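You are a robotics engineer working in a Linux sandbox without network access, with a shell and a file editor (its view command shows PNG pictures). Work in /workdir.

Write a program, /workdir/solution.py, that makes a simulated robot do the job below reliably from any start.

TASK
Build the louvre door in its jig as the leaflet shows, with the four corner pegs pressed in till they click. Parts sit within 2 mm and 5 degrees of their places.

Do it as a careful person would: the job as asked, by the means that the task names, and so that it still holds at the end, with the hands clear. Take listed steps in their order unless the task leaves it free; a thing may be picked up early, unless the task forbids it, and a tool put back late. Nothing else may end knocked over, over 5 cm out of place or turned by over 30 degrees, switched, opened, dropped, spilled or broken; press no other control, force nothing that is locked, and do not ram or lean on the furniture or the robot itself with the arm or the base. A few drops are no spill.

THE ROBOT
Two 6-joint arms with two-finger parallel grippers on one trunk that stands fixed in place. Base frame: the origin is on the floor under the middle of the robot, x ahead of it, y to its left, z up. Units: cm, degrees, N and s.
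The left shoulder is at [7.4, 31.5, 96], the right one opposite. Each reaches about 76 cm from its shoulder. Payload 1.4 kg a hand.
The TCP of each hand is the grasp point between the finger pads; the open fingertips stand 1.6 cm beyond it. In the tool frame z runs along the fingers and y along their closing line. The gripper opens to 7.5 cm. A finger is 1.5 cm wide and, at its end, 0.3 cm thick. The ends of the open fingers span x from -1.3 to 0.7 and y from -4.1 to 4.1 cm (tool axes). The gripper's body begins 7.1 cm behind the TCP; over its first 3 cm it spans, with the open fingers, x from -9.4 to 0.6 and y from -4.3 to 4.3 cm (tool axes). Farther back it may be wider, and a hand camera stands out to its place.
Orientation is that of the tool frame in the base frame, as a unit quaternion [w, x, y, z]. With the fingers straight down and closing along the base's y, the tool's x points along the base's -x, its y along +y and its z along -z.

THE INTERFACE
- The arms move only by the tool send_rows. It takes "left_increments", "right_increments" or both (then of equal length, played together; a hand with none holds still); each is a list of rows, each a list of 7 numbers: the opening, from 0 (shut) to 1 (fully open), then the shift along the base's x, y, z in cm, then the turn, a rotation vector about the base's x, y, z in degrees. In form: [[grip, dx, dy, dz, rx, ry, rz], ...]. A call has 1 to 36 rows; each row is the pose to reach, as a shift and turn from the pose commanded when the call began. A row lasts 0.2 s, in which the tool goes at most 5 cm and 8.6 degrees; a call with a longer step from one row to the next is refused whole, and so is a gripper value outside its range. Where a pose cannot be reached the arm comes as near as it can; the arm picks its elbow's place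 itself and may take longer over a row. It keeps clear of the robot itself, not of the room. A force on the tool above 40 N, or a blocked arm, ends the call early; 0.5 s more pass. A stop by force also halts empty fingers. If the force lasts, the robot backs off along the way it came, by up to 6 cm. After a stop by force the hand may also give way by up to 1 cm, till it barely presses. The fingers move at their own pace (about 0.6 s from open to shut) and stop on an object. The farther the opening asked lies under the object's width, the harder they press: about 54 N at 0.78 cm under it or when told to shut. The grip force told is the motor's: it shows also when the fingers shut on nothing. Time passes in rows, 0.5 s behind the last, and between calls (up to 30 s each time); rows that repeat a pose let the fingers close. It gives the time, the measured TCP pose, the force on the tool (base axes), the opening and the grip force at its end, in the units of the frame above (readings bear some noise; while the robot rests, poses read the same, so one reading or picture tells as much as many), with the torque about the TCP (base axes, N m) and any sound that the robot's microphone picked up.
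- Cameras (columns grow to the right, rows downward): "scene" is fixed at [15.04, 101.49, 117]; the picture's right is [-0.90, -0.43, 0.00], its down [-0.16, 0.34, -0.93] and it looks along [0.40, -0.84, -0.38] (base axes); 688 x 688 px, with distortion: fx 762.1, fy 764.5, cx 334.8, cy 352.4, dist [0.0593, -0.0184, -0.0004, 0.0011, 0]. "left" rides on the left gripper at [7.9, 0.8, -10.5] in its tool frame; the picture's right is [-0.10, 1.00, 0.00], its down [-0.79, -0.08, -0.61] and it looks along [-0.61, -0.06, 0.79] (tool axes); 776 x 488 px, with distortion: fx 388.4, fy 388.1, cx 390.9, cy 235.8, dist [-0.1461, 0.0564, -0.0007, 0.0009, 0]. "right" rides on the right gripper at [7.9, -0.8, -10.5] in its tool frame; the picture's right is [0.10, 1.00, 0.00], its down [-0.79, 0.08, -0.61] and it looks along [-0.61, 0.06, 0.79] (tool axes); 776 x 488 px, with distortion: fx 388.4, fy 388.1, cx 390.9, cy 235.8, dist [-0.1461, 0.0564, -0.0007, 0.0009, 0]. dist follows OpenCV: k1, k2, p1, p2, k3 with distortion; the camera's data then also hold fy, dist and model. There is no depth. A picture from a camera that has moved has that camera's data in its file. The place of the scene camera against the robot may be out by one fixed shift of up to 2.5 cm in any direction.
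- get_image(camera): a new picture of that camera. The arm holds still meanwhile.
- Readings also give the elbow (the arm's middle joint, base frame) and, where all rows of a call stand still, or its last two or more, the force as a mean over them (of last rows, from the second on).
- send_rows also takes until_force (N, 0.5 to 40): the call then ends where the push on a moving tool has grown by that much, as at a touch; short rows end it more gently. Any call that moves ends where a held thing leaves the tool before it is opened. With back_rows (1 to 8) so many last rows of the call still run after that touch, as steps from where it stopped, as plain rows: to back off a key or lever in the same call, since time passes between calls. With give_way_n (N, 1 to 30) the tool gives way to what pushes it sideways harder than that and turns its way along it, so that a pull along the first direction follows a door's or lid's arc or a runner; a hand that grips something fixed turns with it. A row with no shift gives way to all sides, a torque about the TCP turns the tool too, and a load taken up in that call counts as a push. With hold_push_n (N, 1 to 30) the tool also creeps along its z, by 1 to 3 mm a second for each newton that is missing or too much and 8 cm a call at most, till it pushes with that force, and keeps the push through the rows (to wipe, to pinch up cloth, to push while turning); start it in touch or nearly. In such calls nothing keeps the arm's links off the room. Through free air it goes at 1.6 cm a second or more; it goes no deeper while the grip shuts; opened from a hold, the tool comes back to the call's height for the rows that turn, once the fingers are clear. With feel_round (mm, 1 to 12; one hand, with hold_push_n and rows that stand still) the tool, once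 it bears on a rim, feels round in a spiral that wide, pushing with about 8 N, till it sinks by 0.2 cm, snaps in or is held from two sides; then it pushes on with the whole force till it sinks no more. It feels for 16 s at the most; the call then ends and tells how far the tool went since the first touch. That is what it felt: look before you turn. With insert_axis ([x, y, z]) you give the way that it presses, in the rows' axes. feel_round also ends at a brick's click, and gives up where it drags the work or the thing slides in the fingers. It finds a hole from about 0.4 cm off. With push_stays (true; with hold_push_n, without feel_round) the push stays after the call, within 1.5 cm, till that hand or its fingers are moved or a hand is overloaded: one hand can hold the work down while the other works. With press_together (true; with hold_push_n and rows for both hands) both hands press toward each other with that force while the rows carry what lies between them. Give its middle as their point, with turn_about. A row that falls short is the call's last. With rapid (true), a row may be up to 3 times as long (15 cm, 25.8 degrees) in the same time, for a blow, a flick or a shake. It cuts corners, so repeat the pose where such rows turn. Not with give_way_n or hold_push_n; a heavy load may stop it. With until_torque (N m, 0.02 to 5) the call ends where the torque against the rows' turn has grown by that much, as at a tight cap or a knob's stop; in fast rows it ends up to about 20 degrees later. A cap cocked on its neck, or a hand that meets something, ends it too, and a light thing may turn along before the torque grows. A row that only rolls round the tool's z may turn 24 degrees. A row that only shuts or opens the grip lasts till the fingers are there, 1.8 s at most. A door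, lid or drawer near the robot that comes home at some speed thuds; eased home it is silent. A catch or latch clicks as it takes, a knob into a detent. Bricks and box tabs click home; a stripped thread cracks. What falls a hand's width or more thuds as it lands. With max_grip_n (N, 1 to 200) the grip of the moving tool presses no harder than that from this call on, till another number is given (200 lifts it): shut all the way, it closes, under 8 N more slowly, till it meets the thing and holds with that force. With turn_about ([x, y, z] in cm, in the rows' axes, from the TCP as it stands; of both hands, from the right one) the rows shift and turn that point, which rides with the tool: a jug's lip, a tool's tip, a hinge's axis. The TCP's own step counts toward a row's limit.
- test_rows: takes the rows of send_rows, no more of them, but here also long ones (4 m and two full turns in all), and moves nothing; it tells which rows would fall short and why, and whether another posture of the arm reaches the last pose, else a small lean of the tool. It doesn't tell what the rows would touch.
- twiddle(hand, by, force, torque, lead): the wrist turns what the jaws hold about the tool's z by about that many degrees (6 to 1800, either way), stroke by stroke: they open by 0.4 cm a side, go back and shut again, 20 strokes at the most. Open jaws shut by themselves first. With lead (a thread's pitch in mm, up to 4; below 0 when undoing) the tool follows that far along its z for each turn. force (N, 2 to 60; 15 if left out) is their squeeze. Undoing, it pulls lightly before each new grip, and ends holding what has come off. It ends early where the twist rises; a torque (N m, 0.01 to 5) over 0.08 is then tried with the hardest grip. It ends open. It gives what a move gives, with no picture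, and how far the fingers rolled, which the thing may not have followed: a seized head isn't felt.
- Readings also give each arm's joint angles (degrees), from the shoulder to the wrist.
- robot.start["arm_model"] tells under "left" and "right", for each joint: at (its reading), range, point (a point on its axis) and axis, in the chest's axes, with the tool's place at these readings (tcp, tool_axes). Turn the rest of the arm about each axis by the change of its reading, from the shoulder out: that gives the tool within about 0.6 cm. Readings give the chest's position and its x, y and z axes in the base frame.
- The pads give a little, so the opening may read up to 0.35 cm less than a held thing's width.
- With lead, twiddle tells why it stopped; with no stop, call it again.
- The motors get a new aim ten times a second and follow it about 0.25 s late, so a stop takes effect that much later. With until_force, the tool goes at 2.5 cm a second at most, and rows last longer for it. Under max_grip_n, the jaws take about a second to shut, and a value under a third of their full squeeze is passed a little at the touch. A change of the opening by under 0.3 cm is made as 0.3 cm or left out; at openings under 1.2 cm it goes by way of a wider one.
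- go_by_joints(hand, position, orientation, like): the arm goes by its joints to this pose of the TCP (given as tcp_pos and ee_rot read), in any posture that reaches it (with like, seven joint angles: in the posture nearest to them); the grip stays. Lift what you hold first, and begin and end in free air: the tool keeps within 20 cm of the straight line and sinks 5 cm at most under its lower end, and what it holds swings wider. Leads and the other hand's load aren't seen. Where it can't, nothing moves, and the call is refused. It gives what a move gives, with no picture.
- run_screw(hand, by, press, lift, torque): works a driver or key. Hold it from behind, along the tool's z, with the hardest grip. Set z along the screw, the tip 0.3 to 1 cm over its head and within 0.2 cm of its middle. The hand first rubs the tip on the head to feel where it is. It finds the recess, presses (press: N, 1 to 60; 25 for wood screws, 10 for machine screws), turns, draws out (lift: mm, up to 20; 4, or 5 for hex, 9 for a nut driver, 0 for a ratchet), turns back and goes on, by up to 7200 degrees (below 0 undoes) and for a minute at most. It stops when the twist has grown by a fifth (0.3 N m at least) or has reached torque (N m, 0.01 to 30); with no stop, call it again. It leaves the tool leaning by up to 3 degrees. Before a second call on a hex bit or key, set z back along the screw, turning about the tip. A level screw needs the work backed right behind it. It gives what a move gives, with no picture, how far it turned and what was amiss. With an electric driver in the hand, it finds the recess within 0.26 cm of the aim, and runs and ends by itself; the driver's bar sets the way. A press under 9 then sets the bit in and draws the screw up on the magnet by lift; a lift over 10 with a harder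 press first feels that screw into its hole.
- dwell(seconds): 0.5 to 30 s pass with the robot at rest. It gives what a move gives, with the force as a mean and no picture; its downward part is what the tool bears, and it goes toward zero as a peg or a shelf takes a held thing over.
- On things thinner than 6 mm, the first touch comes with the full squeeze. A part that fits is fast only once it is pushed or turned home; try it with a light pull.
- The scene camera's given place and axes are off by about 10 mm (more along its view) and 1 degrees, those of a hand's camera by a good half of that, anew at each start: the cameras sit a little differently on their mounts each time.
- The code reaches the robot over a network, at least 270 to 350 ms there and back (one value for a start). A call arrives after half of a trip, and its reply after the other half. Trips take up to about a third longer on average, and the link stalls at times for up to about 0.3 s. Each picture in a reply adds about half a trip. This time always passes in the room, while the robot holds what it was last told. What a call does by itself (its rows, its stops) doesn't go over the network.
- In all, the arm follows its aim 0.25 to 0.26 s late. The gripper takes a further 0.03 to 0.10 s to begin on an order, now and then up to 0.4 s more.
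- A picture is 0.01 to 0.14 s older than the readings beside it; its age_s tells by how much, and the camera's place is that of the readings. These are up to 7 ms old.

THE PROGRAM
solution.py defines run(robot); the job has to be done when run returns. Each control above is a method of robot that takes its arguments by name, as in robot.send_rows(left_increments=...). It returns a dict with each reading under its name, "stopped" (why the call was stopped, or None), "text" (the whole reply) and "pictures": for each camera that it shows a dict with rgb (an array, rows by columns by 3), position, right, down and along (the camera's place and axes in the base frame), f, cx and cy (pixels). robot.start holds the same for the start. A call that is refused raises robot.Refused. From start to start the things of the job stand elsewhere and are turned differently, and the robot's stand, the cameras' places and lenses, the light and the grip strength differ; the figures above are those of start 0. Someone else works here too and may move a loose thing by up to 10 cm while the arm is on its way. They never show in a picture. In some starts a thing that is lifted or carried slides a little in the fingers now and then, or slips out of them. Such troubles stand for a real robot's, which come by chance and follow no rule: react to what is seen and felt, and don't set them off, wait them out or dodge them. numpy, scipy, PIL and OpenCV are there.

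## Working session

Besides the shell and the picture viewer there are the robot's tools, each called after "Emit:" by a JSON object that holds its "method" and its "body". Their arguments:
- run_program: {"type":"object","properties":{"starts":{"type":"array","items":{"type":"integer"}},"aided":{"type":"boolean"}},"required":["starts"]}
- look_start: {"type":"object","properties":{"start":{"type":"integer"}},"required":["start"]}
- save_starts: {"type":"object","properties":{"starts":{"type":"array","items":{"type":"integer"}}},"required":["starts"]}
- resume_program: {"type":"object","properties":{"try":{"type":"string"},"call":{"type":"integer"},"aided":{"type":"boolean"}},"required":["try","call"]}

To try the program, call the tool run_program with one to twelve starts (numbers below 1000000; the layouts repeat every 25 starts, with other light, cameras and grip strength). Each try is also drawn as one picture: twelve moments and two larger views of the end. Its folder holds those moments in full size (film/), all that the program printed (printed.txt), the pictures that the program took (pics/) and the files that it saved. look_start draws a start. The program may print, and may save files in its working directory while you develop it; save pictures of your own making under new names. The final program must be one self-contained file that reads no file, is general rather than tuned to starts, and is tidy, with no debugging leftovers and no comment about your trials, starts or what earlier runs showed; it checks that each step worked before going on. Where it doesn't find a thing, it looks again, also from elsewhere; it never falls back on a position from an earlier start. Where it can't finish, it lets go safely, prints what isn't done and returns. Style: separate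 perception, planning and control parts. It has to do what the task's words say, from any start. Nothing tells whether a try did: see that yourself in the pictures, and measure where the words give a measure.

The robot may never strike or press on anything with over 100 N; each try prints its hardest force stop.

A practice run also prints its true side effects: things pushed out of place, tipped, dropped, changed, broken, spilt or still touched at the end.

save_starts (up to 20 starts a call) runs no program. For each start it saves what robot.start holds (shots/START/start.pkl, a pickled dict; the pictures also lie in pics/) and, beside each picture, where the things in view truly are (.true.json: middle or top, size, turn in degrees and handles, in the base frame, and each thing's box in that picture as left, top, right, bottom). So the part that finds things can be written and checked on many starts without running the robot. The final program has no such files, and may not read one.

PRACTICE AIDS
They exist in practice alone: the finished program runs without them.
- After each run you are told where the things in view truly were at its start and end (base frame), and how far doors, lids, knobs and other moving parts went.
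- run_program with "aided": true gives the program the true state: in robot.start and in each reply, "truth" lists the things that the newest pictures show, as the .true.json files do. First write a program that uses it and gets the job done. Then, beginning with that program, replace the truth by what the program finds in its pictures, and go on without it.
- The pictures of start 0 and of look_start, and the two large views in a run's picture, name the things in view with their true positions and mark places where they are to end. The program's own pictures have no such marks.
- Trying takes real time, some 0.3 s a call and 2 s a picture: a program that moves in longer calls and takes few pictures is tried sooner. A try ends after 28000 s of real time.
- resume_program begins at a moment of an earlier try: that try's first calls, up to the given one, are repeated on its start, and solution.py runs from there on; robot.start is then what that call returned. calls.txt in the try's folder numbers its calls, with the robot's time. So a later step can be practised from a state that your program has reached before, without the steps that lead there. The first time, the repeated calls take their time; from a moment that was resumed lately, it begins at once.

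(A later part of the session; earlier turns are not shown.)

```bash
cd /workdir && cat src/i_scout.py; sed -n 1,211p src/b_shapes.py; cat dev/hooks.py dev/x8.py
```

```text
# ======================================================================================
# Control: both arms, and looking round with them
# ======================================================================================

class Rig:
    """The two arms over the bench; only one of them works at a time."""

    def __init__(self, robot):
        self.scene = Scene(Calibration())
        self.arms = {hand: Arm(robot, hand, self.scene.calibration) for hand in HANDS}
        self.busy = set(HANDS)

    def carried(self, hand):
        load = self.scene.load
        return load.points if load and load.hand == hand else None

    def go(self, hand, tool, opening=NARROW):
        """Bring a hand to this pose, with the other one out of the way."""
        self.park(OTHER[hand])
        self.busy.add(hand)
        self.arms[hand].travel(tool, self.scene.obstacles(), self.carried(hand), opening)
        return self.arms[hand]

    def park(self, hand):
        if hand in self.busy:
            tool = shift(26, 48 * SIDE[hand], 96) @ pointing(20 * SIDE[hand], 10)
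            self.arms[hand].travel(tool, self.scene.obstacles(), self.carried(hand), NARROW)
            self.busy.remove(hand)

    def look_at(self, hand, target, distance, yaw, pitch=0.0, roll=0.0):
        obstacles = self.scene.obstacles()
        for tool in viewpoints(target, distance, yaw, pitch, roll):
            if tool[2, 3] > 81 and joint_room(backward(hand, tool)) > 0 and self.arms[hand].reaches(tool) \
                    and clearance(tool, NARROW, obstacles, self.carried(hand)) > 2.5:
                return self.go(hand, tool).look()
        raise Trouble("no place to look from")


# How each kind of part is laid out for the job: the kinds that look alike, their rolls, the heights of their tops.
LAID_OUT = {
    "right": [((RAIL, LEFT_STILE, RIGHT_STILE), (0,), (77.7, 76.8)), ((TRAY,), (0,), (75.9,))],
    "left": [((STRIP,), (0, 180, 40, -40), (76.9, 76, 75)), ((SLAT,), (0,), (77.7,))],
}
# Where to look for them: the place from the jig, the distance, yaw and pitch.
STATIONS = {
    "right": ((-15, -22, 34, 0), (0, -22, 34, 0), (14, -22, 34, 0, 10), (14, -45, 34, 0, 10),
              (0, -45, 34, 0), (-15, -45, 34, 0), (0, -36, 32, 80), (0, -22, 28, 80, 10)),
    "left": ((-10, 32, 34, 0), (6, 32, 34, 0), (0, 44, 32, -80), (0, 25, 30, -80)),
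}


PEG_STATIONS = ((-15, -27, 26, 0), (-4, -27, 26, 0), (7, -27, 26, 0), (17, -27, 26, 0, 10), (17, -48, 26, 0, 10),
                (7, -48, 26, 0), (-4, -48, 26, 0), (-15, -48, 26, 0), (-14, -40, 26, 80), (-14, -24, 26, 80))


class Scout:
    """Finds things by looking round with the hands' cameras."""

    def __init__(self, rig):
        self.rig, self.scene = rig, rig.scene
        self.first_jig = None

    def calibrate(self):
        """Find the cameras on the hands, the jig, and the errors of both arms."""
        for hand, arm in self.rig.arms.items():
            wide = (arm.robot.start["pictures"][hand], arm.width)
            self.rig.park(hand)
            arm.find_camera([wide, (arm.look().picture, arm.width)])
        self.find_jig()
        self.scene.keep_off_leaflet()
        for hand in ("right", "left"):
            side = SIDE[hand]
            for x, y, distance, yaw, pitch, roll in ((-4, 0, 30, -25, 10, 0), (-5, 4, 27, -90, 10, -20), (4, 4, 25, -85, 20, 30),
                                                     (-3, 0, 26, 10, 30, 0), (-8, 6, 24, 40, -5, 0)):
                target = self.scene.jig[:3, 3] + (x, y * side, 0)
                view = self.rig.look_at(hand, target, distance, yaw * side, pitch, roll * side)
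                jig = self.scene.sight_jig(view)
                if jig is None:
                    self.find_jig(hand)
                else:
                    self.scene.weigh_corners(view, jig)
        if self.scene.red_at_foot < 0:
            self.scene.calibration.state[-1] += 180
        self.first_jig = self.scene.jig

    def find_jig(self, hand=None):
        """Look for the jig from high up: with this hand where it last was, then all over the bench's middle."""
        places = [(hand, *self.scene.jig[:2, 3] - (3, 0))] if hand else []
        for by, x, y in places + [("right", 44, 2), ("left", 40, 10), ("right", 32, -10), ("left", 52, 20), ("right", 52, -15)]:
            view = self.rig.look_at(by, (x, y, JIG_FLOOR), 36, -25 * SIDE[by], 5)
            if self.scene.find_jig(view, [self.scene.jig] if hand else []) is not None:
                return
        raise Trouble("the jig was not found")

    def sight_jig(self, view, least_share=0.5):
        """The jig's pose as this picture shows it; if it isn't there, it is looked for and the step has to begin anew."""
        jig = self.scene.sight_jig(view, least_share)
        if jig is None:
            self.find_jig(view.hand)
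            raise Trouble("the jig had to be found anew")
        return jig

    def pictures(self, hand, stations):
        views = []
        for x, y, *how in stations:
            with contextlib.suppress(Trouble):
                views.append(self.rig.look_at(hand, (max(x, 26 if abs(how[1]) < 45 else 20), y, 76), *how))
        return views

    def survey(self, hand):
        """Note the parts that lie on this hand's side of the jig."""
        x0, y0 = self.first_jig[:2, 3]
        views = self.pictures(hand, [(x0 + x, y0 + y, *how) for x, y, *how in STATIONS[hand]])
        for kinds, rolls, heights in LAID_OUT[hand]:
            self.scene.discover(views, kinds, rolls, heights)

    def survey_pegs(self):
        """Pegs are small and have the bench's colour: look from low down, and closely at whatever may be one."""
        x0, y0 = self.first_jig[:2, 3]
        views = self.pictures("right", [(x0 + x, y0 + y, *how) for x, y, *how in PEG_STATIONS])
        checked, missing = [], self.scene.missing(PEG)
        for guess in self.scene.likely(views, (PEG,), (0,), (75.4,), True):
            if guess.looks and guess.merit > -8 and len(checked) < missing + 3 and not any(map(guess.overlaps, checked)):
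                part = Part(PEG, guess.pose, spread(0.3, 0.3, 0.4, 0.01, 9, 6))
                close = self.pictures("right", [(*guess.pose[:2, 3], 19, yaw, -5) for yaw in (-15, 60)])
                self.scene.follow(part, close, self.scene.obstacles())
                LOG("   peg?", guess.pose[:3, 3], round(guess.share, 2), guess.looks, round(guess.merit), "->", part.pose[:3, 3], round(part.share, 2), part.looks, [v.number for v in close])  # dev
                checked.append(part)
        for part in sorted(checked, key=lambda part: -part.merit)[:missing]:
            if part.share > PEG.least_share:
                self.scene.add(part)

    def survey_anew(self, kind):
        """Forget where the loose parts of this kind were seen, and look for them again."""
        self.scene.parts = [part for part in self.scene.parts if part.kind is not kind]
        if kind is PEG:
            self.survey_pegs()
        else:
            self.survey("left" if kind in (SLAT, STRIP) else "right")

    def search(self, kind, near):
        """Look for a part of this kind round the place where it last was; it may lie in any way, on anything."""
        x, y = near[:2]
        hand = HANDS[int(y < 0)]
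        for stations in (((0, 0, 30, 0), (0, 0, 28, -70 * SIDE[hand], 10), (0, 0, 24, -30 * SIDE[hand], 15)),
                         ((-9, 9, 30, 0), (9, 9, 30, 0), (9, -9, 30, 0), (-9, -9, 30, 0), (0, 0, 36, 20 * SIDE[hand]))):
            views = self.pictures(hand, [(x + dx, y + dy, *how) for dx, dy, *how in stations])
            if self.scene.discover_stray(views, kind):
                return


# ======================================================================================
# Shapes: a part has its origin in its middle and its length along x
# ======================================================================================

BENCH, TRAY_TOP, JIG_FLOOR = 74.0, 74.9, 76.6
PANEL, DOOR_TOP, SLANT = 0.25, 2.8, 35.0
BOTH = (1, -1)


class Shape:
    """Edge samples and solid blocks of a rigid thing."""

    def __init__(self):
        self.points, self.tangents, self.blocks = np.zeros((0, 3)), np.zeros((0, 3)), Blocks()

    def add_edges(self, points, tangents):
        self.points = np.vstack([self.points, points])
        self.tangents = np.vstack([self.tangents, np.broadcast_to(tangents, np.shape(points))])

    def line(self, start, end, count):
        start, way = np.array(start, float), np.subtract(end, start)
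        self.add_edges(start + np.outer(np.arange(1, count + 1) / (count + 1), way), way / np.linalg.norm(way))

    def circle(self, middle, radius, count=12):
        angles = np.arange(count) * 2 * np.pi / count
        self.add_edges(middle + radius * np.c_[np.cos(angles), np.sin(angles), 0 * angles],
                       np.c_[-np.sin(angles), np.cos(angles), 0 * angles])

    def box(self, corner, opposite):
        self.blocks += Blocks.box(corner, opposite)

    def include(self, other, place):
        self.add_edges(apply(place, other.points), other.tangents @ place[:3, :3].T)
        self.blocks += other.blocks.moved(place)

    def edges(self, eye):
        return self.points, self.tangents


class PegShape(Shape):
    """A chamfered cylinder, whose outline depends on where it is seen from."""

    RADIUS, HALF, CHAMFER = 0.49, 1.5, 0.11

    def __init__(self):
        super().__init__()
        self.box((-self.HALF, -0.33, -0.33), (self.HALF, 0.33, 0.33))

    def edges(self, eye):
        outline, shoulder = Shape(), self.HALF - self.CHAMFER
        facing, graze = np.arctan2(eye[2], eye[1]), np.arccos(min(self.RADIUS / np.hypot(eye[1], eye[2]), 1))
        angles = facing + np.arange(20) * np.pi / 10
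        radial = np.c_[0 * angles, np.cos(angles), np.sin(angles)]
        for end in BOTH:
            flank = self.RADIUS * np.array([0, np.cos(facing + end * graze), np.sin(facing + end * graze)])
            outline.line(flank - (shoulder, 0, 0), flank + (shoulder, 0, 0), 10)
            axial = np.array([end, 0, 0])
            for reach, radius, face in ((shoulder, self.RADIUS, radial), (self.HALF, self.RADIUS - self.CHAMFER, axial)):
                ring = reach * axial + radius * radial
                seen = (((eye - ring) * face).sum(1) > 0) != (((eye - ring) * (radial + axial)).sum(1) > 0)
                seen |= face is axial and eye @ axial > 0.55 * np.linalg.norm(eye)
                outline.add_edges(ring[seen], np.cross([1, 0, 0], radial[seen]))
        return outline.points, outline.tangents


def jig_shape():
    """The origin is the middle of the jig's floor; x points away from the red corners."""
    shape, length, width, depth = Shape(), 16.1, 13.3, JIG_FLOOR - BENCH
    shape.box((-length, -width, -depth), (length, width, 0))
    shape.box((-10.75, -7.75, 0), (10.75, 7.75, PANEL))
    for e in BOTH:
        for x, y, z, count in ((length, width, 0, 24), (length, width, -depth, 20), (10.75, 7.75, PANEL, 12)):
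            shape.line((-x, e * y, z), (x, e * y, z), count)
            shape.line((e * x, -y, z), (e * x, y, z), count - 4)
        for t in BOTH:
            shape.line((e * length, t * width, 0), (e * length, t * width, -depth), 3)
            for z, bevel, sides in ((0, 0, 6), (0.79, 0, 2), (0.98, 0.21, 6)):
                x, y = 14.59 + bevel, 11.59 + bevel
                ring = [(10.37, y), (x, y), (x, 7.37), (15.78, 7.37), (15.78, 12.78), (10.37, 12.78), (10.37, y)]
                for a, b, count in zip(ring, ring[1:], (6, 6, 2, 8, 8, 2)[:sides]):
                    shape.line((e * a[0], t * a[1], z), (e * b[0], t * b[1], z), count)
                for corner in ((10.37, y), (x, 7.37)) if z else ():
                    shape.box((e * corner[0], t * corner[1], 0), (e * 15.78, t * 12.78, z))
    return shape


def stile_shape(side):
    """The slots open toward -y on the left stile (side 1), toward +y on the right one, and sink toward +x."""
    shape, slope = Shape(), np.tan(np.radians(SLANT))
    outer, inner, back = 1.8 * side, -1.8 * side, -1.0 * side
    shape.box((-14.5, -1.8, -1.4), (14.5, 1.8, -0.08))
    shape.box((-10.88, -1.8, -0.08), (10.88, 1.8, 1.32))
    shape.line((-10.88, outer, 1.38), (10.88, outer, 1.38), 24)
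    for e in BOTH:
        shape.line((-14.5, e * 1.8, -1.4), (14.5, e * 1.8, -1.4), 16)
        for y in (outer, inner):
            shape.line((e * 10.88, y, 0), (e * 14.5, y, 0), 5)
            shape.line((e * 10.88, y, 0), (e * 10.88, y, 1.4), 2)
            shape.line((e * 14.5, y, 0), (e * 14.5, y, -1.4), 2)
        for x, z in ((14.5, -1.4), (14.5, 0), (10.88, 0), (10.88, 1.4)):
            shape.line((e * x, -1.8, z), (e * x, 1.8, z), 6)
        shape.circle((e * 12.7, 0, -0.08), 0.5, 10)
        shape.circle((e * 8.0, 0, 1.32), 0.41, 8)
    for x in np.arange(-9, 10, 2.0):
        shape.line((x - 0.39, inner, 1.37), (x - 0.39, back, 1.37), 2)
        shape.line((x - 1.2, back, 1.38), (x - 0.39, back, 1.38), 1)
        shape.line((x - 0.39, inner, 1.4), (x + 0.5, inner, 1.4), 1)
        for wall in (x - 0.22, x + 0.57):
            shape.line((wall - 1.2 * slope, inner, 1.2), (wall + 0.8 * slope, inner, -0.8), 3)
    return shape


def rail_shape():
    shape = Shape()
    shape.box((-11.5, -1.8, 0), (11.5, 1.8, 1.4))
    shape.box((-7.88, -1.78, -1.4), (7.88, 1.78, 0))
    for e in BOTH:
        shape.line((-11.5, e * 1.8, 1.4), (11.5, e * 1.8, 1.4), 26)
        shape.line((-7.88, e * 1.78, -1.4), (7.88, e * 1.78, -1.4), 12)
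        for x, z in ((11.5, 1.4), (11.5, 0), (7.88, -1.4)):
            shape.line((e * x, -1.8, z), (e * x, 1.8, z), 6)
        for y in (1.79, -1.79):
            shape.line((e * 7.88, y, 0), (e * 11.5, y, 0), 4)
            shape.line((e * 7.88, y, 0), (e * 7.88, y, -1.4), 2)
            shape.line((e * 11.5, y, 0), (e * 11.5, y, 1.4), 2)
        shape.circle((e * 9.7, 0, 1.4), 0.5, 12)
    return shape


def slat_shape():
    """Seen edge-on, a slat's ends are told from what lies behind by where its long edges stop: they are sampled closely there."""
    shape, along = Shape(), 8.47 * np.sin(np.radians(np.linspace(-80, 80, 22)))
    for y, z in ((0.31, 1.11), (0.15, 1.3)):
        shape.box((-8.55, -y, -z), (8.55, y, z))
    for a, b in itertools.product(BOTH, BOTH):
        for y, z in ((0.31, 1.11), (0.15, 1.3)):
            shape.add_edges([(x, a * y, b * z) for x in along], (1, 0, 0))
        shape.line((a * 8.54, b * 0.31, -1.3), (a * 8.54, b * 0.31, 1.3), 5)
        shape.line((a * 8.65, -0.16, b * 1.18), (a * 8.65, 0.16, b * 1.18), 8)
        shape.line((a * 8.54, -0.16, b * 1.3), (a * 8.54, 0.16, b * 1.3), 4)
    return shape


def strip_shape():
    """The origin is the middle of the board; the dowels point down."""
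    shape = Shape()
    shape.box((-10.8, -1.66, -0.42), (10.8, 1.66, 0.36))
    for e in BOTH:
        for z in (-0.42, 0.36):
            shape.line((-10.8, e * 1.68, z), (10.8, e * 1.68, z), 14)
        for z in (-0.42, 0.42):
            shape.line((e * 10.8, -1.7, z), (e * 10.8, 1.7, z), 10)
        for y in (1.69, -1.69):
            shape.line((e * 10.8, y, -0.5), (e * 10.8, y, 0.42), 3)
        shape.circle((e * 8.0, 0, -1.44), 0.36, 8)
        shape.box((e * 8.0 - 0.25, -0.25, -1.44), (e * 8.0 + 0.25, 0.25, -0.42))
    return shape


def tray_shape():
    """The tray of the frame's parts; the origin is the middle of its peg holder."""
    shape = Shape()
    shape.box((-9.5, -1.18, -0.5), (9.5, 1.18, 0.5))
    shape.box((-16.5, -1.88, -1.4), (16.5, 27.16, -0.5))
    for e in BOTH:
        shape.line((-16.5, 12.64 + e * 14.52, -0.5), (16.5, 12.64 + e * 14.52, -0.5), 16)
        shape.line((e * 16.5, -1.88, -0.5), (e * 16.5, 27.16, -0.5), 16)
        shape.line((-9.5, e * 1.18, 0.5), (9.5, e * 1.18, 0.5), 14)
        shape.line((e * 9.5, -1.18, 0.5), (e * 9.5, 1.18, 0.5), 4)
        for x in (2.5, 7.5):
            shape.circle((e * x, 0, 0.5), 0.51, 10)
    return shape


FINGER_TIP, FINGER_FRONT, FINGER_REAR = 1.6, 0.6, -0.72
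# Sections of a finger: place along the tool's z, rear edge along x, thickness.
FINGER_SECTIONS = [(1.6, -0.72, 0.28), (-1.1, -3.0, 0.75), (-5.0, -6.4, 2.4), (-6.1, -9.4, 2.4)]


def gripper_pieces(opening):
    """Points whose convex hulls cover the fingers and the gripper's body, in the tool frame."""
    pieces = []
    for side in BOTH:
        rings = [np.array([(x, side * (opening / 2 + y), z) for x in (FINGER_FRONT, rear) for y in (0, thick)])
                 for z, rear, thick in FINGER_SECTIONS]
        pieces += [np.vstack([a, (a + b) / 2, b]) for a, b in zip(rings, rings[1:])]
    pieces.append(np.array(list(itertools.product((0.7, -9.4), np.linspace(-3.7, 3.7, 5), (-6.1, -7.1)))))
    pieces.append(np.array(list(itertools.product((0.3, -9.4), np.linspace(-4.5, 4.5, 5), (-7.1, -10.1)))))
    return pieces


def finger_shape(hand, opening):
    """The outlines of the fingers as the hand's camera sees them."""
    shape = Shape()
    for side in BOTH:
        def at(x, y, z):
            return x, side * SIDE[hand] * (opening / 2 + y), z

        front, tip = at(FINGER_FRONT, 0, FINGER_TIP), at(FINGER_FRONT, 0.278, FINGER_TIP)
        knee, rear = at(FINGER_FRONT, 0.753, -1.1), at(-0.726, 0, FINGER_TIP)
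        shape.line(front, tip, 3)
        shape.line(tip, knee, 12)
        shape.line(knee, at(FINGER_FRONT, 1.96, -4.0), 14)
        if opening > 2:
            shape.line(front, rear, 5)
            shape.line(rear, at(-4.17, 0.146, -2.5), 16)
        if side < 0 and opening > 4:
            shape.line(at(FINGER_FRONT, 0.5, -6.094), at(FINGER_FRONT, 2.2, -6.094), 8)
    return shape


# ---- development hooks
import pickle, time
np.set_printoptions(precision=2, suppress=True, linewidth=200)
class Counter:
    def __init__(s, robot): s._r=robot; s.n=0; s.t=0
    def __getattr__(s, k):
        f=getattr(s._r,k)
        if k in('start','Refused'): return f
        def g(**kw):
            s.n+=1; r=f(**kw); s.t=r.get('time',s.t)
            if r.get('stopped'): LOG('   STOP',s.n,r['stopped'][:150])
            for key in r:
                if 'heard' in key or 'reach' in key: LOG('   NOTE',s.n,key,r[key])
            return r
        return g
VIEWS=[0]; LOADS=[None]
_look=Arm.look
def look(self):
    v=_look(self); v.number=VIEWS[0]; VIEWS[0]+=1
    d={k:x for k,x in v.picture.items() if k!='rgb'}
    d['png']=cv2.imencode('.png',v.rgb)[1]
    pickle.dump(dict(pic=d,tool=v.tool,mount=v.mount,opening=self.width,hand=v.hand,reading=v.reading,call=self.robot.n,load=LOADS[0] and LOADS[0].load and LOADS[0].load.held,cal=(self.calibration.state.copy(),self.calibration.cov.copy())),open(f'v{v.number:03d}.pkl','wb'))
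    return v
Arm.look=look
LOGF=open('log.txt','w'); ROBOT=[None]
def LOG(*a): print(f'[{ROBOT[0].n}]',*a,file=LOGF,flush=True)
_ci=Counter.__init__
def ci(s,robot): _ci(s,robot); ROBOT[0]=s
Counter.__init__=ci
KINDS={k.name:k for k in (LEFT_STILE,RIGHT_STILE,RAIL,PEG,SLAT,STRIP,TRAY)}
class _P(pickle.Pickler):
    def persistent_id(s,o):
        if isinstance(o,Kind): return ('kind',o.name)
        if isinstance(o,Counter): return ('robot',)
        if isinstance(o,type) and o.__name__ in globals() and globals()[o.__name__] is o and o.__module__==Job.__module__: return ('cls',o.__name__)
        if isinstance(o,dict) and 'pictures' in o and 'text' in o: return ('reply',)
        if isinstance(o,list) and any(o is v for v in LEAD_IN.values()): return ('lead',[k for k,v in LEAD_IN.items() if v is o][0])
    def reducer_override(s,o):
        if type(o).__module__==Job.__module__ and not isinstance(o,type) and hasattr(o,'__dict__') and not callable(o): return (object.__new__,(type(o),),o.__dict__)
        return NotImplemented
def checkpoint(job):
    LOADS[0]=job.scene
    _P(open(f'ck{ROBOT[0].n}.pkl','wb')).dump(job); LOG('CHECKPOINT')
def restore(robot,path):
    class U(pickle.Unpickler):
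        def persistent_load(s,i): return {'kind':lambda:KINDS[i[1]],'robot':lambda:robot,'cls':lambda:globals()[i[1]],'reply':lambda:None,'lead':lambda:LEAD_IN[i[1]]}[i[0]]()
    job=U(open(path,'rb')).load(); robot.n=int(path.split('ck')[-1][:-4]); return job
def refresh(job):
    for new,old in zip(itertools.chain(*leaflet_steps()),job.scene.seats):
        old.lead_in=new.lead_in; old.nominal=new.nominal; old.presses=getattr(old,'presses',0)
    job.scene.failed_grips=[]; job.scene.vacant=getattr(job.scene,'vacant',shift(job.scout.first_jig[0,3],job.scout.first_jig[1,3]-19.5,74.9))
    for p in job.scene.parts: p.sought=False
def run(robot):
    robot=Counter(robot); job=Job(robot)
    try: job.build()
    except Trouble as t: LOG('FAILED',t); print('FAILED',t)
    checkpoint(job); job.finish()
```

```bash
cd /workdir && cat src/d_perception.py
```

```text
# ======================================================================================
# Perception: pictures and the fitting of shapes to their edges
# ======================================================================================

ANGLE_BINS = 12
BENCH_AREA = (6, -78), (82, 82)


def picture_pose(picture):
    left, _, right = np.linalg.svd(np.array([picture["right"], picture["down"], picture["along"]]).T)
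    return pose(picture["position"], left @ right)


def sample(image, pixels):
    """Bilinear values of an image at pixels given as rows x columns x 2."""
    pixels = pixels.astype(np.float32)
    return cv2.remap(image, pixels[..., 0], pixels[..., 1], cv2.INTER_LINEAR, borderMode=cv2.BORDER_REPLICATE)


def edge_distances(slope_x, slope_y, strength):
    """For each edge direction, every pixel's distance from the nearest such edge, in quarters of a pixel."""
    channel = (slope_x ** 2 + slope_y ** 2).argmax(2)[..., None]
    dx, dy = (np.take_along_axis(slope, channel, 2)[..., 0] for slope in (slope_x, slope_y))
    edges = cv2.Canny((dx * 16).astype(np.int16), (dy * 16).astype(np.int16), 8 * strength, 16 * strength,
                      L2gradient=True) > 0
    angle = np.arctan2(dy, dx) % np.pi * (ANGLE_BINS / np.pi)
    half = ANGLE_BINS / 2
    gaps = ((~edges | (np.abs((angle - k + half) % ANGLE_BINS - half) > 1)).astype(np.uint8) for k in range(ANGLE_BINS))
    return np.stack([cv2.convertScaleAbs(cv2.distanceTransform(gap, cv2.DIST_L2, 3), alpha=4) for gap in gaps])


def without_cast(image):
    """The picture with colours such that the gripper's body, at its lower edge, has its usual warm black."""
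    body = np.median(image[400:440, 230:540].reshape(-1, 3), 0) + 1
    gains = np.clip(np.array([1.16, 1, 0.86]) * body[1] / body, 0.75, 1.3).astype(np.float32)
    return (255 - 255 * (1 - image.clip(0, 255) / 255) ** gains).astype(np.uint8)


def angle_bin(along):
    return np.round(np.arctan2(along[..., 0], -along[..., 1]) % np.pi * (ANGLE_BINS / np.pi)).astype(int) % ANGLE_BINS


class View:
    """One picture of a hand camera, with the camera's pose and the part that the gripper leaves free."""

    def __init__(self, picture, tool, mount, opening=None, hand=None, reading=None):
        self.picture, self.rgb = picture, picture["rgb"]
        self.height, self.width = self.rgb.shape[:2]
        self.focal = np.array([picture["f"], picture["fy"]])
        self.centre = np.array([picture["cx"], picture["cy"]])
        self.dist = np.array(picture["dist"], float)
        self.tool, self.mount, self.hand, self.reading = tool, mount, hand, reading
        smooth = cv2.GaussianBlur(self.rgb.astype(np.float32), (0, 0), 0.7)
        self.slope_x = cv2.Sobel(smooth, -1, 1, 0, ksize=3) / 8
        self.slope_y = cv2.Sobel(smooth, -1, 0, 1, ksize=3) / 8
        self.balanced = without_cast(smooth)
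        self.free = self.clear_of_gripper(opening)
        self.doubt = self._distances = None

    @property
    def camera(self):
        return self.tool @ self.mount

    def in_common(self, other):
        """This picture with only the edges that the other one shows, too: those of what rides with the camera."""
        view = copy.copy(self)
        weaker = (other.slope_x ** 2 + other.slope_y ** 2 - self.slope_x ** 2 - self.slope_y ** 2).sum(2, keepdims=True) < 0
        view.slope_x, view.slope_y = np.where(weaker, other.slope_x, self.slope_x), np.where(weaker, other.slope_y, self.slope_y)
        view._distances = None
        return view

    def edge_distance(self, bins, rows, columns):
        if self._distances is None:
            grain = np.median(np.abs(self.slope_x).max(2))
            self._distances = edge_distances(self.slope_x, self.slope_y, np.clip(4.5 * grain, 3.0, 6.0))
        return self._distances[bins, rows, columns] / 4

    def clear_of_gripper(self, opening):
        covered = np.zeros((self.height, self.width), np.uint8)
        for piece in gripper_pieces(opening) if opening is not None else ():
            pixels = self.project(apply(inverse(self.mount), piece))
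            cv2.fillConvexPoly(covered, cv2.convexHull(pixels.round().astype(np.int32)), 1)
        covered[[0, -1]] = covered[:, [0, -1]] = 1
        return cv2.dilate(covered, np.ones((7, 7))) == 0

    def project(self, points):
        """Pixels of points given in the camera's frame."""
        depth = np.maximum(points[..., 2], 0.5)
        x, y = points[..., 0] / depth, points[..., 1] / depth
        k1, k2, p1, p2, k3 = self.dist
        r = np.minimum(x * x + y * y, 2.5)
        gain = 1 + r * (k1 + r * (k2 + r * k3))
        return np.stack([x * gain + 2 * p1 * x * y + p2 * (r + 2 * x * x),
                         y * gain + p1 * (r + 2 * y * y) + 2 * p2 * x * y], -1) * self.focal + self.centre

    def pixels(self, points):
        """Pixels of points given in the base frame."""
        return self.project(apply(inverse(self.camera), points))

    def indices(self, pixels):
        return (pixels[..., 1].round().clip(0, self.height - 1).astype(int),
                pixels[..., 0].round().clip(0, self.width - 1).astype(int))

    def shows(self, points):
        return self.free[self.indices(self.pixels(points))] & (apply(inverse(self.camera), points)[..., 2] > 3)

    def colours(self, points):
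        return self.balanced[self.indices(self.pixels(points))].astype(float)


class Sighting:
    """A shape's pose as fitted in one picture."""

    def __init__(self, place, information, cov, seen, hits):
        self.pose, self.information, self.cov = place, information, cov
        self.seen, self.hits = seen, hits
        self.count = int(hits.sum())
        self.share = self.count / max(len(seen), 1)

    @property
    def merit(self):
        return self.count - 0.6 * (len(self.seen) - self.count)


def visible_edges(view, shape, place, others):
    """The shape's edge samples that nothing hides, with their pixels and their directions in the picture."""
    to_camera = inverse(view.camera) @ place
    eye = inverse(to_camera)[:3, 3]
    points, tangents = shape.edges(eye)
    inside = apply(to_camera, points)
    pixels = view.project(inside)
    along = view.project(apply(to_camera, points + 0.02 * tangents)) - pixels
    length = np.linalg.norm(along, axis=1)
    seen = np.flatnonzero((inside[:, 2] > 3) & (length * inside[:, 2] > 0.005 * view.focal[0]))
    blocks = shape.blocks if others is None else shape.blocks + others.moved(inverse(place))
    seen = seen[~blocks.hide(points[seen], eye)]
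    return seen, points[seen], pixels[seen], along[seen] / length[seen, None]


def search_pose(view, shape, place, cov, others=None, rounds=10, tries=300):
    """Annealed random search for the pose at which the shape's edges lie on edges of the picture."""
    _, points, pixels, along = visible_edges(view, shape, place, others)
    keep = np.flatnonzero((np.abs(pixels - view.centre) < view.centre + 40).all(1))
    keep = RANDOM.permutation(keep)[:220]
    if len(keep) < 8:
        return place
    points, bins = points[keep], angle_bin(along[keep])
    to_camera, stiffness = inverse(view.camera) @ place, np.linalg.inv(cov)
    mean, scatter, blur = np.zeros(6), cov, None
    for step in range(rounds):
        twists = RANDOM.multivariate_normal(mean, scatter, tries * (4 if step == 0 else 1))
        twists[0] = mean
        turns = Rotation.from_rotvec(np.radians(twists[:, 3:])).as_matrix()
        pixels = view.project(apply(to_camera, points @ turns.transpose(0, 2, 1) + twists[:, None, :3]))
        blur = np.clip(np.median(pixels.std(0)) / 3, 1.5, 8) if blur is None else max(1.2, 0.8 * blur)
        rows, columns = view.indices(pixels)
        match = 1 / (1 + (view.edge_distance(bins, rows, columns) / blur) ** 2) - 0.45
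        score = (match * view.free[rows, columns]).sum(1) - 0.5 * ((twists @ stiffness) * twists).sum(1)
        best = twists[np.argsort(-score)[:tries // 10]]
        mean, scatter = best[:8].mean(0), 1.1 * np.cov(best.T) + 1e-4 * cov
    return place @ from_twist(best[0])


def edge_peaks(view, pixels, along, reach):
    """Offsets and strengths of the picture's edges across each sample."""
    normals = np.c_[-along[:, 1], along[:, 0]]
    steps = np.arange(-reach - 1, reach + 2.0)
    lines = pixels[:, None] + steps[None, :, None] * normals[:, None]
    dx, dy = (sum(sample(slope, lines + aside * along[:, None]) for aside in (-1.5, 0, 1.5)) / 3
              for slope in (view.slope_x, view.slope_y))
    across = np.linalg.norm(dx * normals[:, :1, None] + dy * normals[:, 1:, None], axis=2)
    askew = np.linalg.norm(dx * along[:, :1, None] + dy * along[:, 1:, None], axis=2)[:, 1:-1]
    before, here, after = across[:, :-2], across[:, 1:-1], across[:, 2:]
    peak = (here > before) & (here >= after) & (here > 3) & (askew < 0.45 * here)
    offsets = steps[1:-1] + np.where(peak, 0.5 * (before - after) / np.minimum(before - 2 * here + after, -1e-6), 0)
    return normals, offsets, np.where(peak, here, 0)


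def refine_pose(view, shape, place, guess, cov, others=None, reaches=(4, 3)):
    """Robust least squares on the edges near the shape's outline, held to the guess by its covariance."""
    stiffness, to_view = np.linalg.inv(cov), inverse(view.camera)
    nudges = [from_twist(step) for step in np.eye(6) * 0.01]
    for reach in reaches:
        seen, points, pixels, along = visible_edges(view, shape, place, others)
        free = view.free[view.indices(pixels)]
        seen, points, pixels, along = seen[free], points[free], pixels[free], along[free]
        if len(seen) < 6:
            return Sighting(place, np.zeros((6, 6)), cov, seen, np.zeros(len(seen), bool))
        normals, offsets, strengths = edge_peaks(view, pixels, along, reach)
        rows = np.arange(len(seen))

        def across(at):
            return ((view.project(apply(to_view @ at, points)) - pixels) * normals).sum(1)

        slopes = np.stack([across(place @ nudge) for nudge in nudges], 1) / 0.01
        for width in np.maximum(reach * np.array([0.6, 0.45, 0.35, 0.28, 0.25]), 0.7):
            now = across(place)
            appeal = np.sqrt(strengths) * np.exp(-0.5 * ((offsets - now[:, None]) / (1.5 * width)) ** 2)
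            chosen = appeal.argmax(1)
            found, miss = appeal[rows, chosen] > 1e-3, offsets[rows, chosen] - now
            weights = found / (1 + (miss / width) ** 2) ** 2
            information = slopes.T @ (slopes * weights[:, None])
            pull = slopes.T @ (weights * miss) - stiffness @ to_twist(inverse(guess) @ place)
            place = place @ from_twist(np.linalg.solve(information + stiffness, pull))
    return Sighting(place, information, np.linalg.inv(information + stiffness), seen, found & (np.abs(miss) < 1.3))


def locate(view, shape, guess, cov, others=None, searches=2, enough=None):
    """The best fit of a shape near a guess; cov is the guess's covariance in the shape's own frame.

    With `enough`, the search is repeated for a while till the picture shows that share of the edges.
    """
    def worth(fit):
        away = to_twist(inverse(guess) @ fit.pose)
        return fit.merit - 0.5 * away @ np.linalg.solve(cov, away)

    best = refine_pose(view, shape, guess, guess, cov, others)
    for count in range(searches if enough is None else 8 * searches):
        if count >= searches and best.share > enough:
            break
        start = search_pose(view, shape, guess, cov, others)
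        reaches = (4, 3) if count < searches else (12, 8, 5, 3)
        best = max(best, refine_pose(view, shape, start, guess, cov, others, reaches), key=worth)
    return best


def locate_either(view, shape, guess, narrow, wide, others=None, handicap=5):
    """Fit with the narrow covariance, unless the wide one gives a clearly better fit; tells whether it did."""
    near, far = (locate(view, shape, guess, cov, others, enough=0.55) for cov in (narrow, wide))
    LOG(f"      either {near.count} {near.share:.2f} {far.count} {far.share:.2f} gain {far.merit - near.merit:.0f}", to_twist(inverse(guess) @ far.pose))  # dev
    return (far, True) if far.merit > near.merit + handicap + 0.1 * far.count else (near, False)


def propose(views, half_sizes, has_colour, height):
    """Flat poses, best first, at which a rectangle at this height matches the pictures' edges and colour."""
    length, width = half_sizes
    cell = 0.5 if width > 5 else 0.25 if length > 5 else 0.15
    middles = np.array([view.camera[:2, 3] + 22 * view.camera[:2, 2] for view in views])
    low, high = np.maximum(middles.min(0) - 36, BENCH_AREA[0]), np.minimum(middles.max(0) + 36, BENCH_AREA[1])
    ground = np.stack([*np.meshgrid(*map(np.arange, low, high, (cell, cell)), [height], indexing="ij")], -1)[:, :, 0]
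    layers, weights = np.zeros((ANGLE_BINS + 1, *ground.shape[:2]), np.float32), 0.0
    for view in views:
        pixels, away = view.pixels(ground), np.linalg.norm(ground - view.camera[:3, 3], axis=2)
        weight = view.shows(ground) * ((view.camera[2, 3] - height) / away) ** 2
        rows, columns = view.indices(pixels)
        per_x, per_y = np.gradient(pixels, axis=(0, 1))
        for k, angle in enumerate(np.arange(ANGLE_BINS) * np.pi / ANGLE_BINS):
            gap = view.edge_distance(angle_bin(per_x * np.cos(angle) + per_y * np.sin(angle)), rows, columns)
            layers[k] += weight * (1 / (1 + (gap * away / view.focal[0] / (1.4 * cell)) ** 2) - 0.4)
        layers[-1] += weight * np.where(has_colour(view.balanced[rows, columns].astype(np.float32)), 0.2, -1.0)
        weights = weights + weight
    margin = int(np.hypot(length, width) / cell) + 2
    layers = np.pad((layers / np.maximum(weights, 0.3)).astype(np.float32), ((0, 0), (margin,) * 2, (margin,) * 2))
    outline, inside = rectangle(length, width, 3 * cell)
    best, best_yaw = np.zeros(ground.shape[:2], np.float32), np.zeros(ground.shape[:2])
    for yaw in np.arange(0, 180, 100 * cell / length):
        along = outline.tangents @ rot(z=yaw).T
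        bins = np.round(np.arctan2(along[:, 1], along[:, 0]) * ANGLE_BINS / np.pi).astype(int) % ANGLE_BINS
        places = np.round(np.vstack([outline.points, inside]) @ rot(z=yaw).T / cell).astype(int) + margin
        score = np.zeros_like(best)
        for k, (x, y, _) in zip(np.r_[bins, [-1] * len(inside)], places):
            score += layers[k, x:x + len(best), y:y + best.shape[1]]
        best_yaw[score > best] = yaw
        np.maximum(best, score, out=best)
    best /= 0.6 * len(outline.points) + 0.2 * len(inside)
    while best.max() > 0.15:
        peak = np.unravel_index(best.argmax(), best.shape)
        found = pose(ground[peak], rot(z=best_yaw[peak]))
        best[(np.abs(apply(inverse(found), ground)[..., :2]) < (length, max(width, 0.8))).all(2)] = 0
        yield found


def rectangle(length, width, spacing):
    """The outline of a rectangle with these half sizes, and some points within it."""
    outline = Shape()
    for e in BOTH:
        outline.line((-length, e * width, 0), (length, e * width, 0), max(7, int(1.3 * length / spacing)))
        outline.line((e * length, -width, 0), (e * length, width, 0), max(3, int(1.3 * width / spacing)))
    along = np.linspace(-0.85, 0.85, max(6, int(length / spacing)))
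    return outline, np.c_[along * length, np.resize([0.45, -0.45], len(along)) * width, 0 * along]
```

```bash
cd /workdir && for s in 84 113 114; do echo "#### $s"; grep -n "== slat\|TROUBLE\|LOST\|FAILED\|RESULT slat\|STOP" runs/034_start$s/log.txt | sed 's/np.float64//g; s/array//g; s/  */ /g; s/^[0-9]*://' | cut -c1-150 | head -50; done
```

```text
#### 84
[337] TROUBLE the far left peg does not go in
[563] == slat 1 left cost 0.3 to seat [27. 29.83 76.41] roll 0 held [-3. -0. 1.5] [-1. 0. -0.09]
[616] TROUBLE the slat 1 does not go in
[616] == slat 1 left cost 0.3 to seat [26.93 29.98 76.42] roll 0 held [-3. 0. 1.5] [-1. 0. -0.09]
[652] RESULT slat 1 v138 None
[654] RESULT slat 1 v139 None
[656] RESULT slat 1 v140 None
[658] RESULT slat 1 v141 None
[658] LOST a slat was lost [50.04 3.05 78.25]
[664] == slat 1 left cost 0.4 to seat [30.12 29.81 76.5 ] roll 0 held [-3. 0. 1.5] [-1. -0. -0.09]
[710] TROUBLE the slat 1 does not go in
[710] == slat 1 left cost 0.4 to seat [29.87 30.13 76.47] roll 0 held [-3. 0. 1.5] [-1. -0. -0.09]
[759] TROUBLE the slat 1 does not go in
[759] == slat 1 left cost 0.4 to seat [29.88 30.3 76.45] roll 0 held [-3. 0. 1.5] [-1. -0. -0.09]
[807] TROUBLE the slat 1 does not go in
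[807] == slat 1 left cost 0.4 to seat [29.84 30.5 76.44] roll 0 held [-3. 0. 1.5] [-1. 0. -0.09]
[857] TROUBLE the slat 1 does not go in
[857] == slat 1 left cost 0.4 to seat [29.84 30.54 76.42] roll 0 held [-3. 0. 1.5] [-1. -0. -0.09]
[879] RESULT slat 1 v188 (97, 0.93, ([ 0.06, 0.03, 0.01, 0.49, -0.01, 0.03]), (0.01))
[879] == slat 2 left cost 0.4 to seat [33.2 29.73 76.5 ] roll 0 held [-3. 0. 1.5] [-1. -0. -0.09]
[902] RESULT slat 2 v192 (98, 0.95, ([ 0.04, 0.02, 0.01, -0.06, -0.02, -0.01]), (0.01))
[902] == slat 3 left cost 0.4 to seat [36.28 29.79 76.5 ] roll 0 held [-3. 0. 1.5] [-1. -0. -0.09]
[925] RESULT slat 3 v196 (97, 0.99, ([-0.05, 0.01, 0.01, 0.18, -0.09, 0.04]), (0.02))
[925] == slat 4 left cost 0.4 to seat [39.4 29.58 76.47] roll 0 held [-3. 0. 1.5] [-1. 0. -0.09]
[949] RESULT slat 4 v200 (100, 0.99, ([ 0.06, -0. , -0.02, 0.23, -0.02, 0.06]), (-0.01))
[949] == slat 5 left cost 0.4 to seat [42.49 29.56 76.48] roll 0 held [-3. -0. 1.5] [-1. 0. -0.09]
[974] RESULT slat 5 v204 (100, 0.97, ([ 0.05, -0.02, -0.02, -0.58, 0.07, 0.05]), (0.02))
[974] == slat 6 left cost 0.4 to seat [45.58 29.47 76.51] roll 0 held [-3. -0. 1.5] [-1. -0. -0.09]
[996] RESULT slat 6 v208 (103, 0.96, ([ 0.04, -0.01, 0. , 0.12, 0.1 , 0.04]), (0.04))
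[996] == slat 7 left cost 0.4 to seat [48.66 29.45 76.6 ] roll 0 held [-3. 0. 1.5] [-1. 0. -0.09]
[1033] RESULT slat 7 v215 None
[1035] RESULT slat 7 v216 (101, 0.85, ([ 0.1 , -1.63, -0.97, -0.26, -0.84, -0.04]), (1.27))
[1037] RESULT slat 7 v217 None
[1039] RESULT slat 7 v218 (78, 0.58, ([ 0.26, -1.38, 0.19, 5.45, -0.38, 0.1 ]), (1.16))
[1039] TROUBLE the slat 7 does not sit right
[1039] == slat 7 left cost 0.4 to seat [51.75 29.35 76.55] roll 0 held [-3. 0. 1.5] [-1. -0. -0.09]
[1087] TROUBLE the slat 7 does not go in
[1087] == slat 7 left cost 0.4 to seat [51.77 29.8 76.67] roll 0 held [-3. -0. 1.5] [-1. 0. -0.09]
[1135] TROUBLE the slat 7 does not go in
[1135] == slat 7 left cost 0.4 to seat [51.51 29.86 76.66] roll 0 held [-3. 0. 1.5] [-1. -0. -0.09]
[1185] TROUBLE the slat 7 does not go in
[1185] == slat 7 left cost 0.4 to seat [51.4 30.14 76.64] roll 0 held [-3. -0. 1.5] [-1. -0. -0.09]
[1232] TROUBLE the slat 7 does not go in
[1232] == slat 7 left cost 0.4 to seat [51.41 30.39 76.61] roll 0 held [-3. 0. 1.5] [-1. 0. -0.09]
[1278] TROUBLE the slat 7 does not go in
[1278] FAILED the slat 7 does not go in
#### 113
[269] LOST a peg was lost [ 38.48 -40.92 76.12]
[393] TROUBLE the far right peg does not go in
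[458] LOST a peg was lost [ 61.16 -48.13 75.55]
[574] == slat 1 left cost 0.4 to seat [38.85 32.06 76.47] roll 0 held [-3. -0. 1.5] [-1. -0. -0.09]
[596] RESULT slat 1 v134 (51, 1.0, ([ 0.02, 0. , -0.02, -0.07, 0.06, 0.07]), (-0.01))
[596] == slat 2 left cost 0.4 to seat [41.97 32.07 76.43] roll 0 held [-3. -0. 1.5] [-1. 0. -0.09]
[619] RESULT slat 2 v138 (54, 0.95, ([ 0.04, -0.01, -0.03, -0.03, 0.05, 0.04]), (-0.01))
[619] == slat 3 left cost 0.4 to seat [45.11 32.09 76.42] roll 0 held [-3. 0. 1.5] [-1. -0. -0.09]
[642] RESULT slat 3 v142 (54, 0.96, ([ 0.04, -0.01, -0.04, -0.12, 0.05, 0.04]), (0.0))
[642] == slat 4 left cost 0.4 to seat [48.18 32.01 76.48] roll 0 held [-3. 0. 1.5] [-1. 0. -0.09]
[669] RESULT slat 4 v146 (60, 0.94, ([ 0.04, -0.02, -0.04, 0.16, 0.03, 0.09]), (-0.0))
[669] == slat 5 left cost 0.4 to seat [51.26 32.12 76.5 ] roll 0 held [-3. 0. 1.5] [-1. 0. -0.09]
[693] RESULT slat 5 v150 (51, 0.91, ([ 0.02, -0.02, -0.05, 0.13, 0.03, 0.16]), (-0.02))
[693] == slat 6 left cost 0.4 to seat [54.37 32.09 76.55] roll 0 held [-3. 0. 1.5] [-1. -0. -0.09]
[716] RESULT slat 6 v154 (60, 0.97, ([ 0.02, -0.02, -0.04, -0.04, 0.02, 0.16]), (-0.01))
[716] == slat 7 left cost 2.7 to seat [57.48 32.17 76.5 ] roll 0 held [-3. -0. 1.5] [ 1. -0. 0.09]
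[740] RESULT slat 7 v158 (49, 0.84, ([-0.08, -0.02, -0.05, 0.13, -0.04, 0.23]), (-0.01))
[740] == slat 8 left cost 3.1 to seat [60.64 32.14 76.44] roll 10 held [-3. -0.12 1.49] [ 1. -0. 0.09]
[776] RESULT slat 8 v165 (42, 0.65, ([-0.02, 0.04, -0.28, -7.9 , 1.11, -1.32]), (0.13))
[776] == slat 9 left cost 5.4 to seat [63.72 32.2 76.47] roll -20 held [-3. 0.24 1.46] [-1. 0. -0.09]
[817] RESULT slat 9 v172 (41, 0.82, ([-0. , 0. , -0.06, 0.33, 0.01, 0.22]), (-0.01))
[817] == slat 10 left cost 7.1 to seat [66.81 32.21 76.48] roll -27 held [-3. 0.32 1.42] [-1. -0. -0.09]
[841] RESULT slat 10 v176 (42, 0.81, ([-0.05, -0.01, -0.04, 0.24, -0.05, 0.15]), (-0.01))
[845] RESULT slat 5 v178 (77, 0.79, ([ 0.03, -0.01, -0.06, 0.01, 0.07, 0.04]), (-0.0))
[847] RESULT slat 8 v179 (69, 0.68, ([ 0. , 0.47, 0.75, -18.24, -0.04, 1.25]), (0.98))
[849] RESULT slat 8 v180 None
[851] RESULT slat 8 v181 (68, 0.81, ([ -0.14, 1.27, 0.77, -17.51, 0.53, 0.24]), (1.39))
[851] TROUBLE the slat 8 does not sit right
[851] == slat 8 right cost 8.1 to seat [34.84 3.02 78.43] roll 20 held [-3. -0.24 1.46] [-1. -0. -0.09]
[863] LOST a slat was lost [34.57 3.06 78.45]
[870] == slat 8 left cost 8.8 to seat [39.52 3.1 78.53] roll 20 held [-3. -0.24 1.46] [ 1. -0. 0.09]
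[884] TROUBLE the jig had to be found anew
[953] TROUBLE the slat 8 does not go in
[953] == slat 8 right cost 8.5 to seat [39.6 3.11 78.99] roll -20 held [-3. 0.24 1.46] [-1. 0. -0.09]
[1007] TROUBLE the slat 8 does not go in
[1007] == slat 8 left cost 0.3 to seat [40.27 3.71 79.45] roll 0 held [-3. 0. 1.5] [ 1. -0. 0.09]
[1056] TROUBLE the slat 8 does not go in
[1056] == slat 8 left cost 0.3 to seat [40.13 3.06 80.2 ] roll 0 held [-3. -0. 1.5] [ 1. -0. 0.09]
[1102] TROUBLE the slat 8 does not go in
[1102] FAILED the slat 8 does not go in
#### 114
[485] == slat 1 left cost 0.3 to seat [25.47 28.1 76.37] roll 0 held [-3. 0. 1.5] [ 1. -0. 0.09]
[507] RESULT slat 1 v117 (62, 0.94, ([ 0.05, 0.05, -0.01, 0.85, 0.03, -0.03]), (-0.0))
[507] == slat 2 left cost 0.3 to seat [28.63 28.05 76.42] roll 0 held [-3. -0. 1.5] [ 1. -0. 0.09]
[528] RESULT slat 2 v121 (55, 0.85, ([ 0.01, 0.04, -0.03, 0.14, 0.01, 0.02]), (-0.02))
[528] == slat 3 left cost 0.3 to seat [31.72 27.96 76.41] roll 0 held [-3. 0. 1.5] [ 1. -0. 0.09]
[548] RESULT slat 3 v125 (51, 0.86, ([ 0.04, 0.04, -0.03, 0.05, 0.01, 0.13]), (-0.01))
[548] == slat 4 left cost 0.3 to seat [34.78 27.94 76.48] roll 0 held [-3. 0. 1.5] [ 1. -0. 0.09]
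[584] RESULT slat 4 v132 (56, 0.86, ([ 0.02, 0.04, -0.03, 0.2 , 0.01, 0.13]), (-0.02))
[584] == slat 5 left cost 0.4 to seat [37.88 27.78 76.36] roll 0 held [-3. 0. 1.5] [ 1. -0. 0.09]
[605] RESULT slat 5 v136 (62, 0.95, ([-0.04, 0.03, -0.01, 0.03, -0.05, 0.1 ]), (-0.0))
[605] == slat 6 left cost 0.4 to seat [40.98 27.75 76.48] roll 0 held [-3. -0. 1.5] [ 1. -0. 0.09]
[627] RESULT slat 6 v140 (66, 0.87, ([ 0. , 0.04, -0.02, 0.1 , 0. , 0.11]), (-0.02))
[627] == slat 7 left cost 0.4 to seat [44.06 27.67 76.47] roll 0 held [-3. 0. 1.5] [ 1. -0. 0.09]
[673] TROUBLE the slat 7 does not go in
[673] == slat 7 left cost 0.4 to seat [44. 27.45 76.49] roll 0 held [-3. 0. 1.5] [ 1. -0. 0.09]
[707] RESULT slat 7 v157 (69, 0.87, ([-0.03, 0.16, -0.02, 1.18, 0.06, -0.69]), (0.01))
[707] == slat 8 left cost 0.4 to seat [47.17 27.61 76.49] roll 0 held [-3. 0. 1.5] [ 1. -0. 0.09]
[727] RESULT slat 8 v161 (54, 0.86, ([-0.01, 0.03, -0.04, 0.44, 0.04, 0.25]), (-0.01))
[727] == slat 9 left cost 0.4 to seat [50.3 27.58 76.51] roll 0 held [-3. 0. 1.5] [ 1. -0. 0.09]
[747] RESULT slat 9 v165 (65, 0.78, ([ 0.11, -0. , 0.65, 1.61, -1.28, -0.12]), (0.87))
[749] RESULT slat 9 v166 (93, 0.77, ([ 0.09, -0.06, 0.2 , 4.75, -1.45, -0.27]), (0.47))
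[749] TROUBLE the slat 9 does not sit right
[749] == slat 9 left cost 0.4 to seat [53.43 27.49 76.51] roll 0 held [-3. 0. 1.5] [ 1. -0. 0.09]
[794] TROUBLE the slat 9 does not go in
[794] == slat 9 left cost 0.4 to seat [53.38 27.43 76.53] roll 0 held [-3. 0. 1.5] [ 1. -0. 0.09]
[840] TROUBLE the slat 9 does not go in
[840] == slat 9 left cost 0.4 to seat [53.49 27.8 76.59] roll 0 held [-3. 0. 1.5] [ 1. -0. 0.09]
[882] TROUBLE the slat 9 does not go in
[882] == slat 9 left cost 0.4 to seat [53.45 27.95 76.55] roll 0 held [-3. -0. 1.5] [ 1. -0. 0.09]
[932] TROUBLE the slat 9 does not go in
[932] == slat 9 left cost 0.4 to seat [53.45 28.11 76.61] roll 0 held [-3. -0. 1.5] [ 1. -0. 0.09]
[981] TROUBLE the slat 9 does not go in
[981] FAILED the slat 9 does not go in
```

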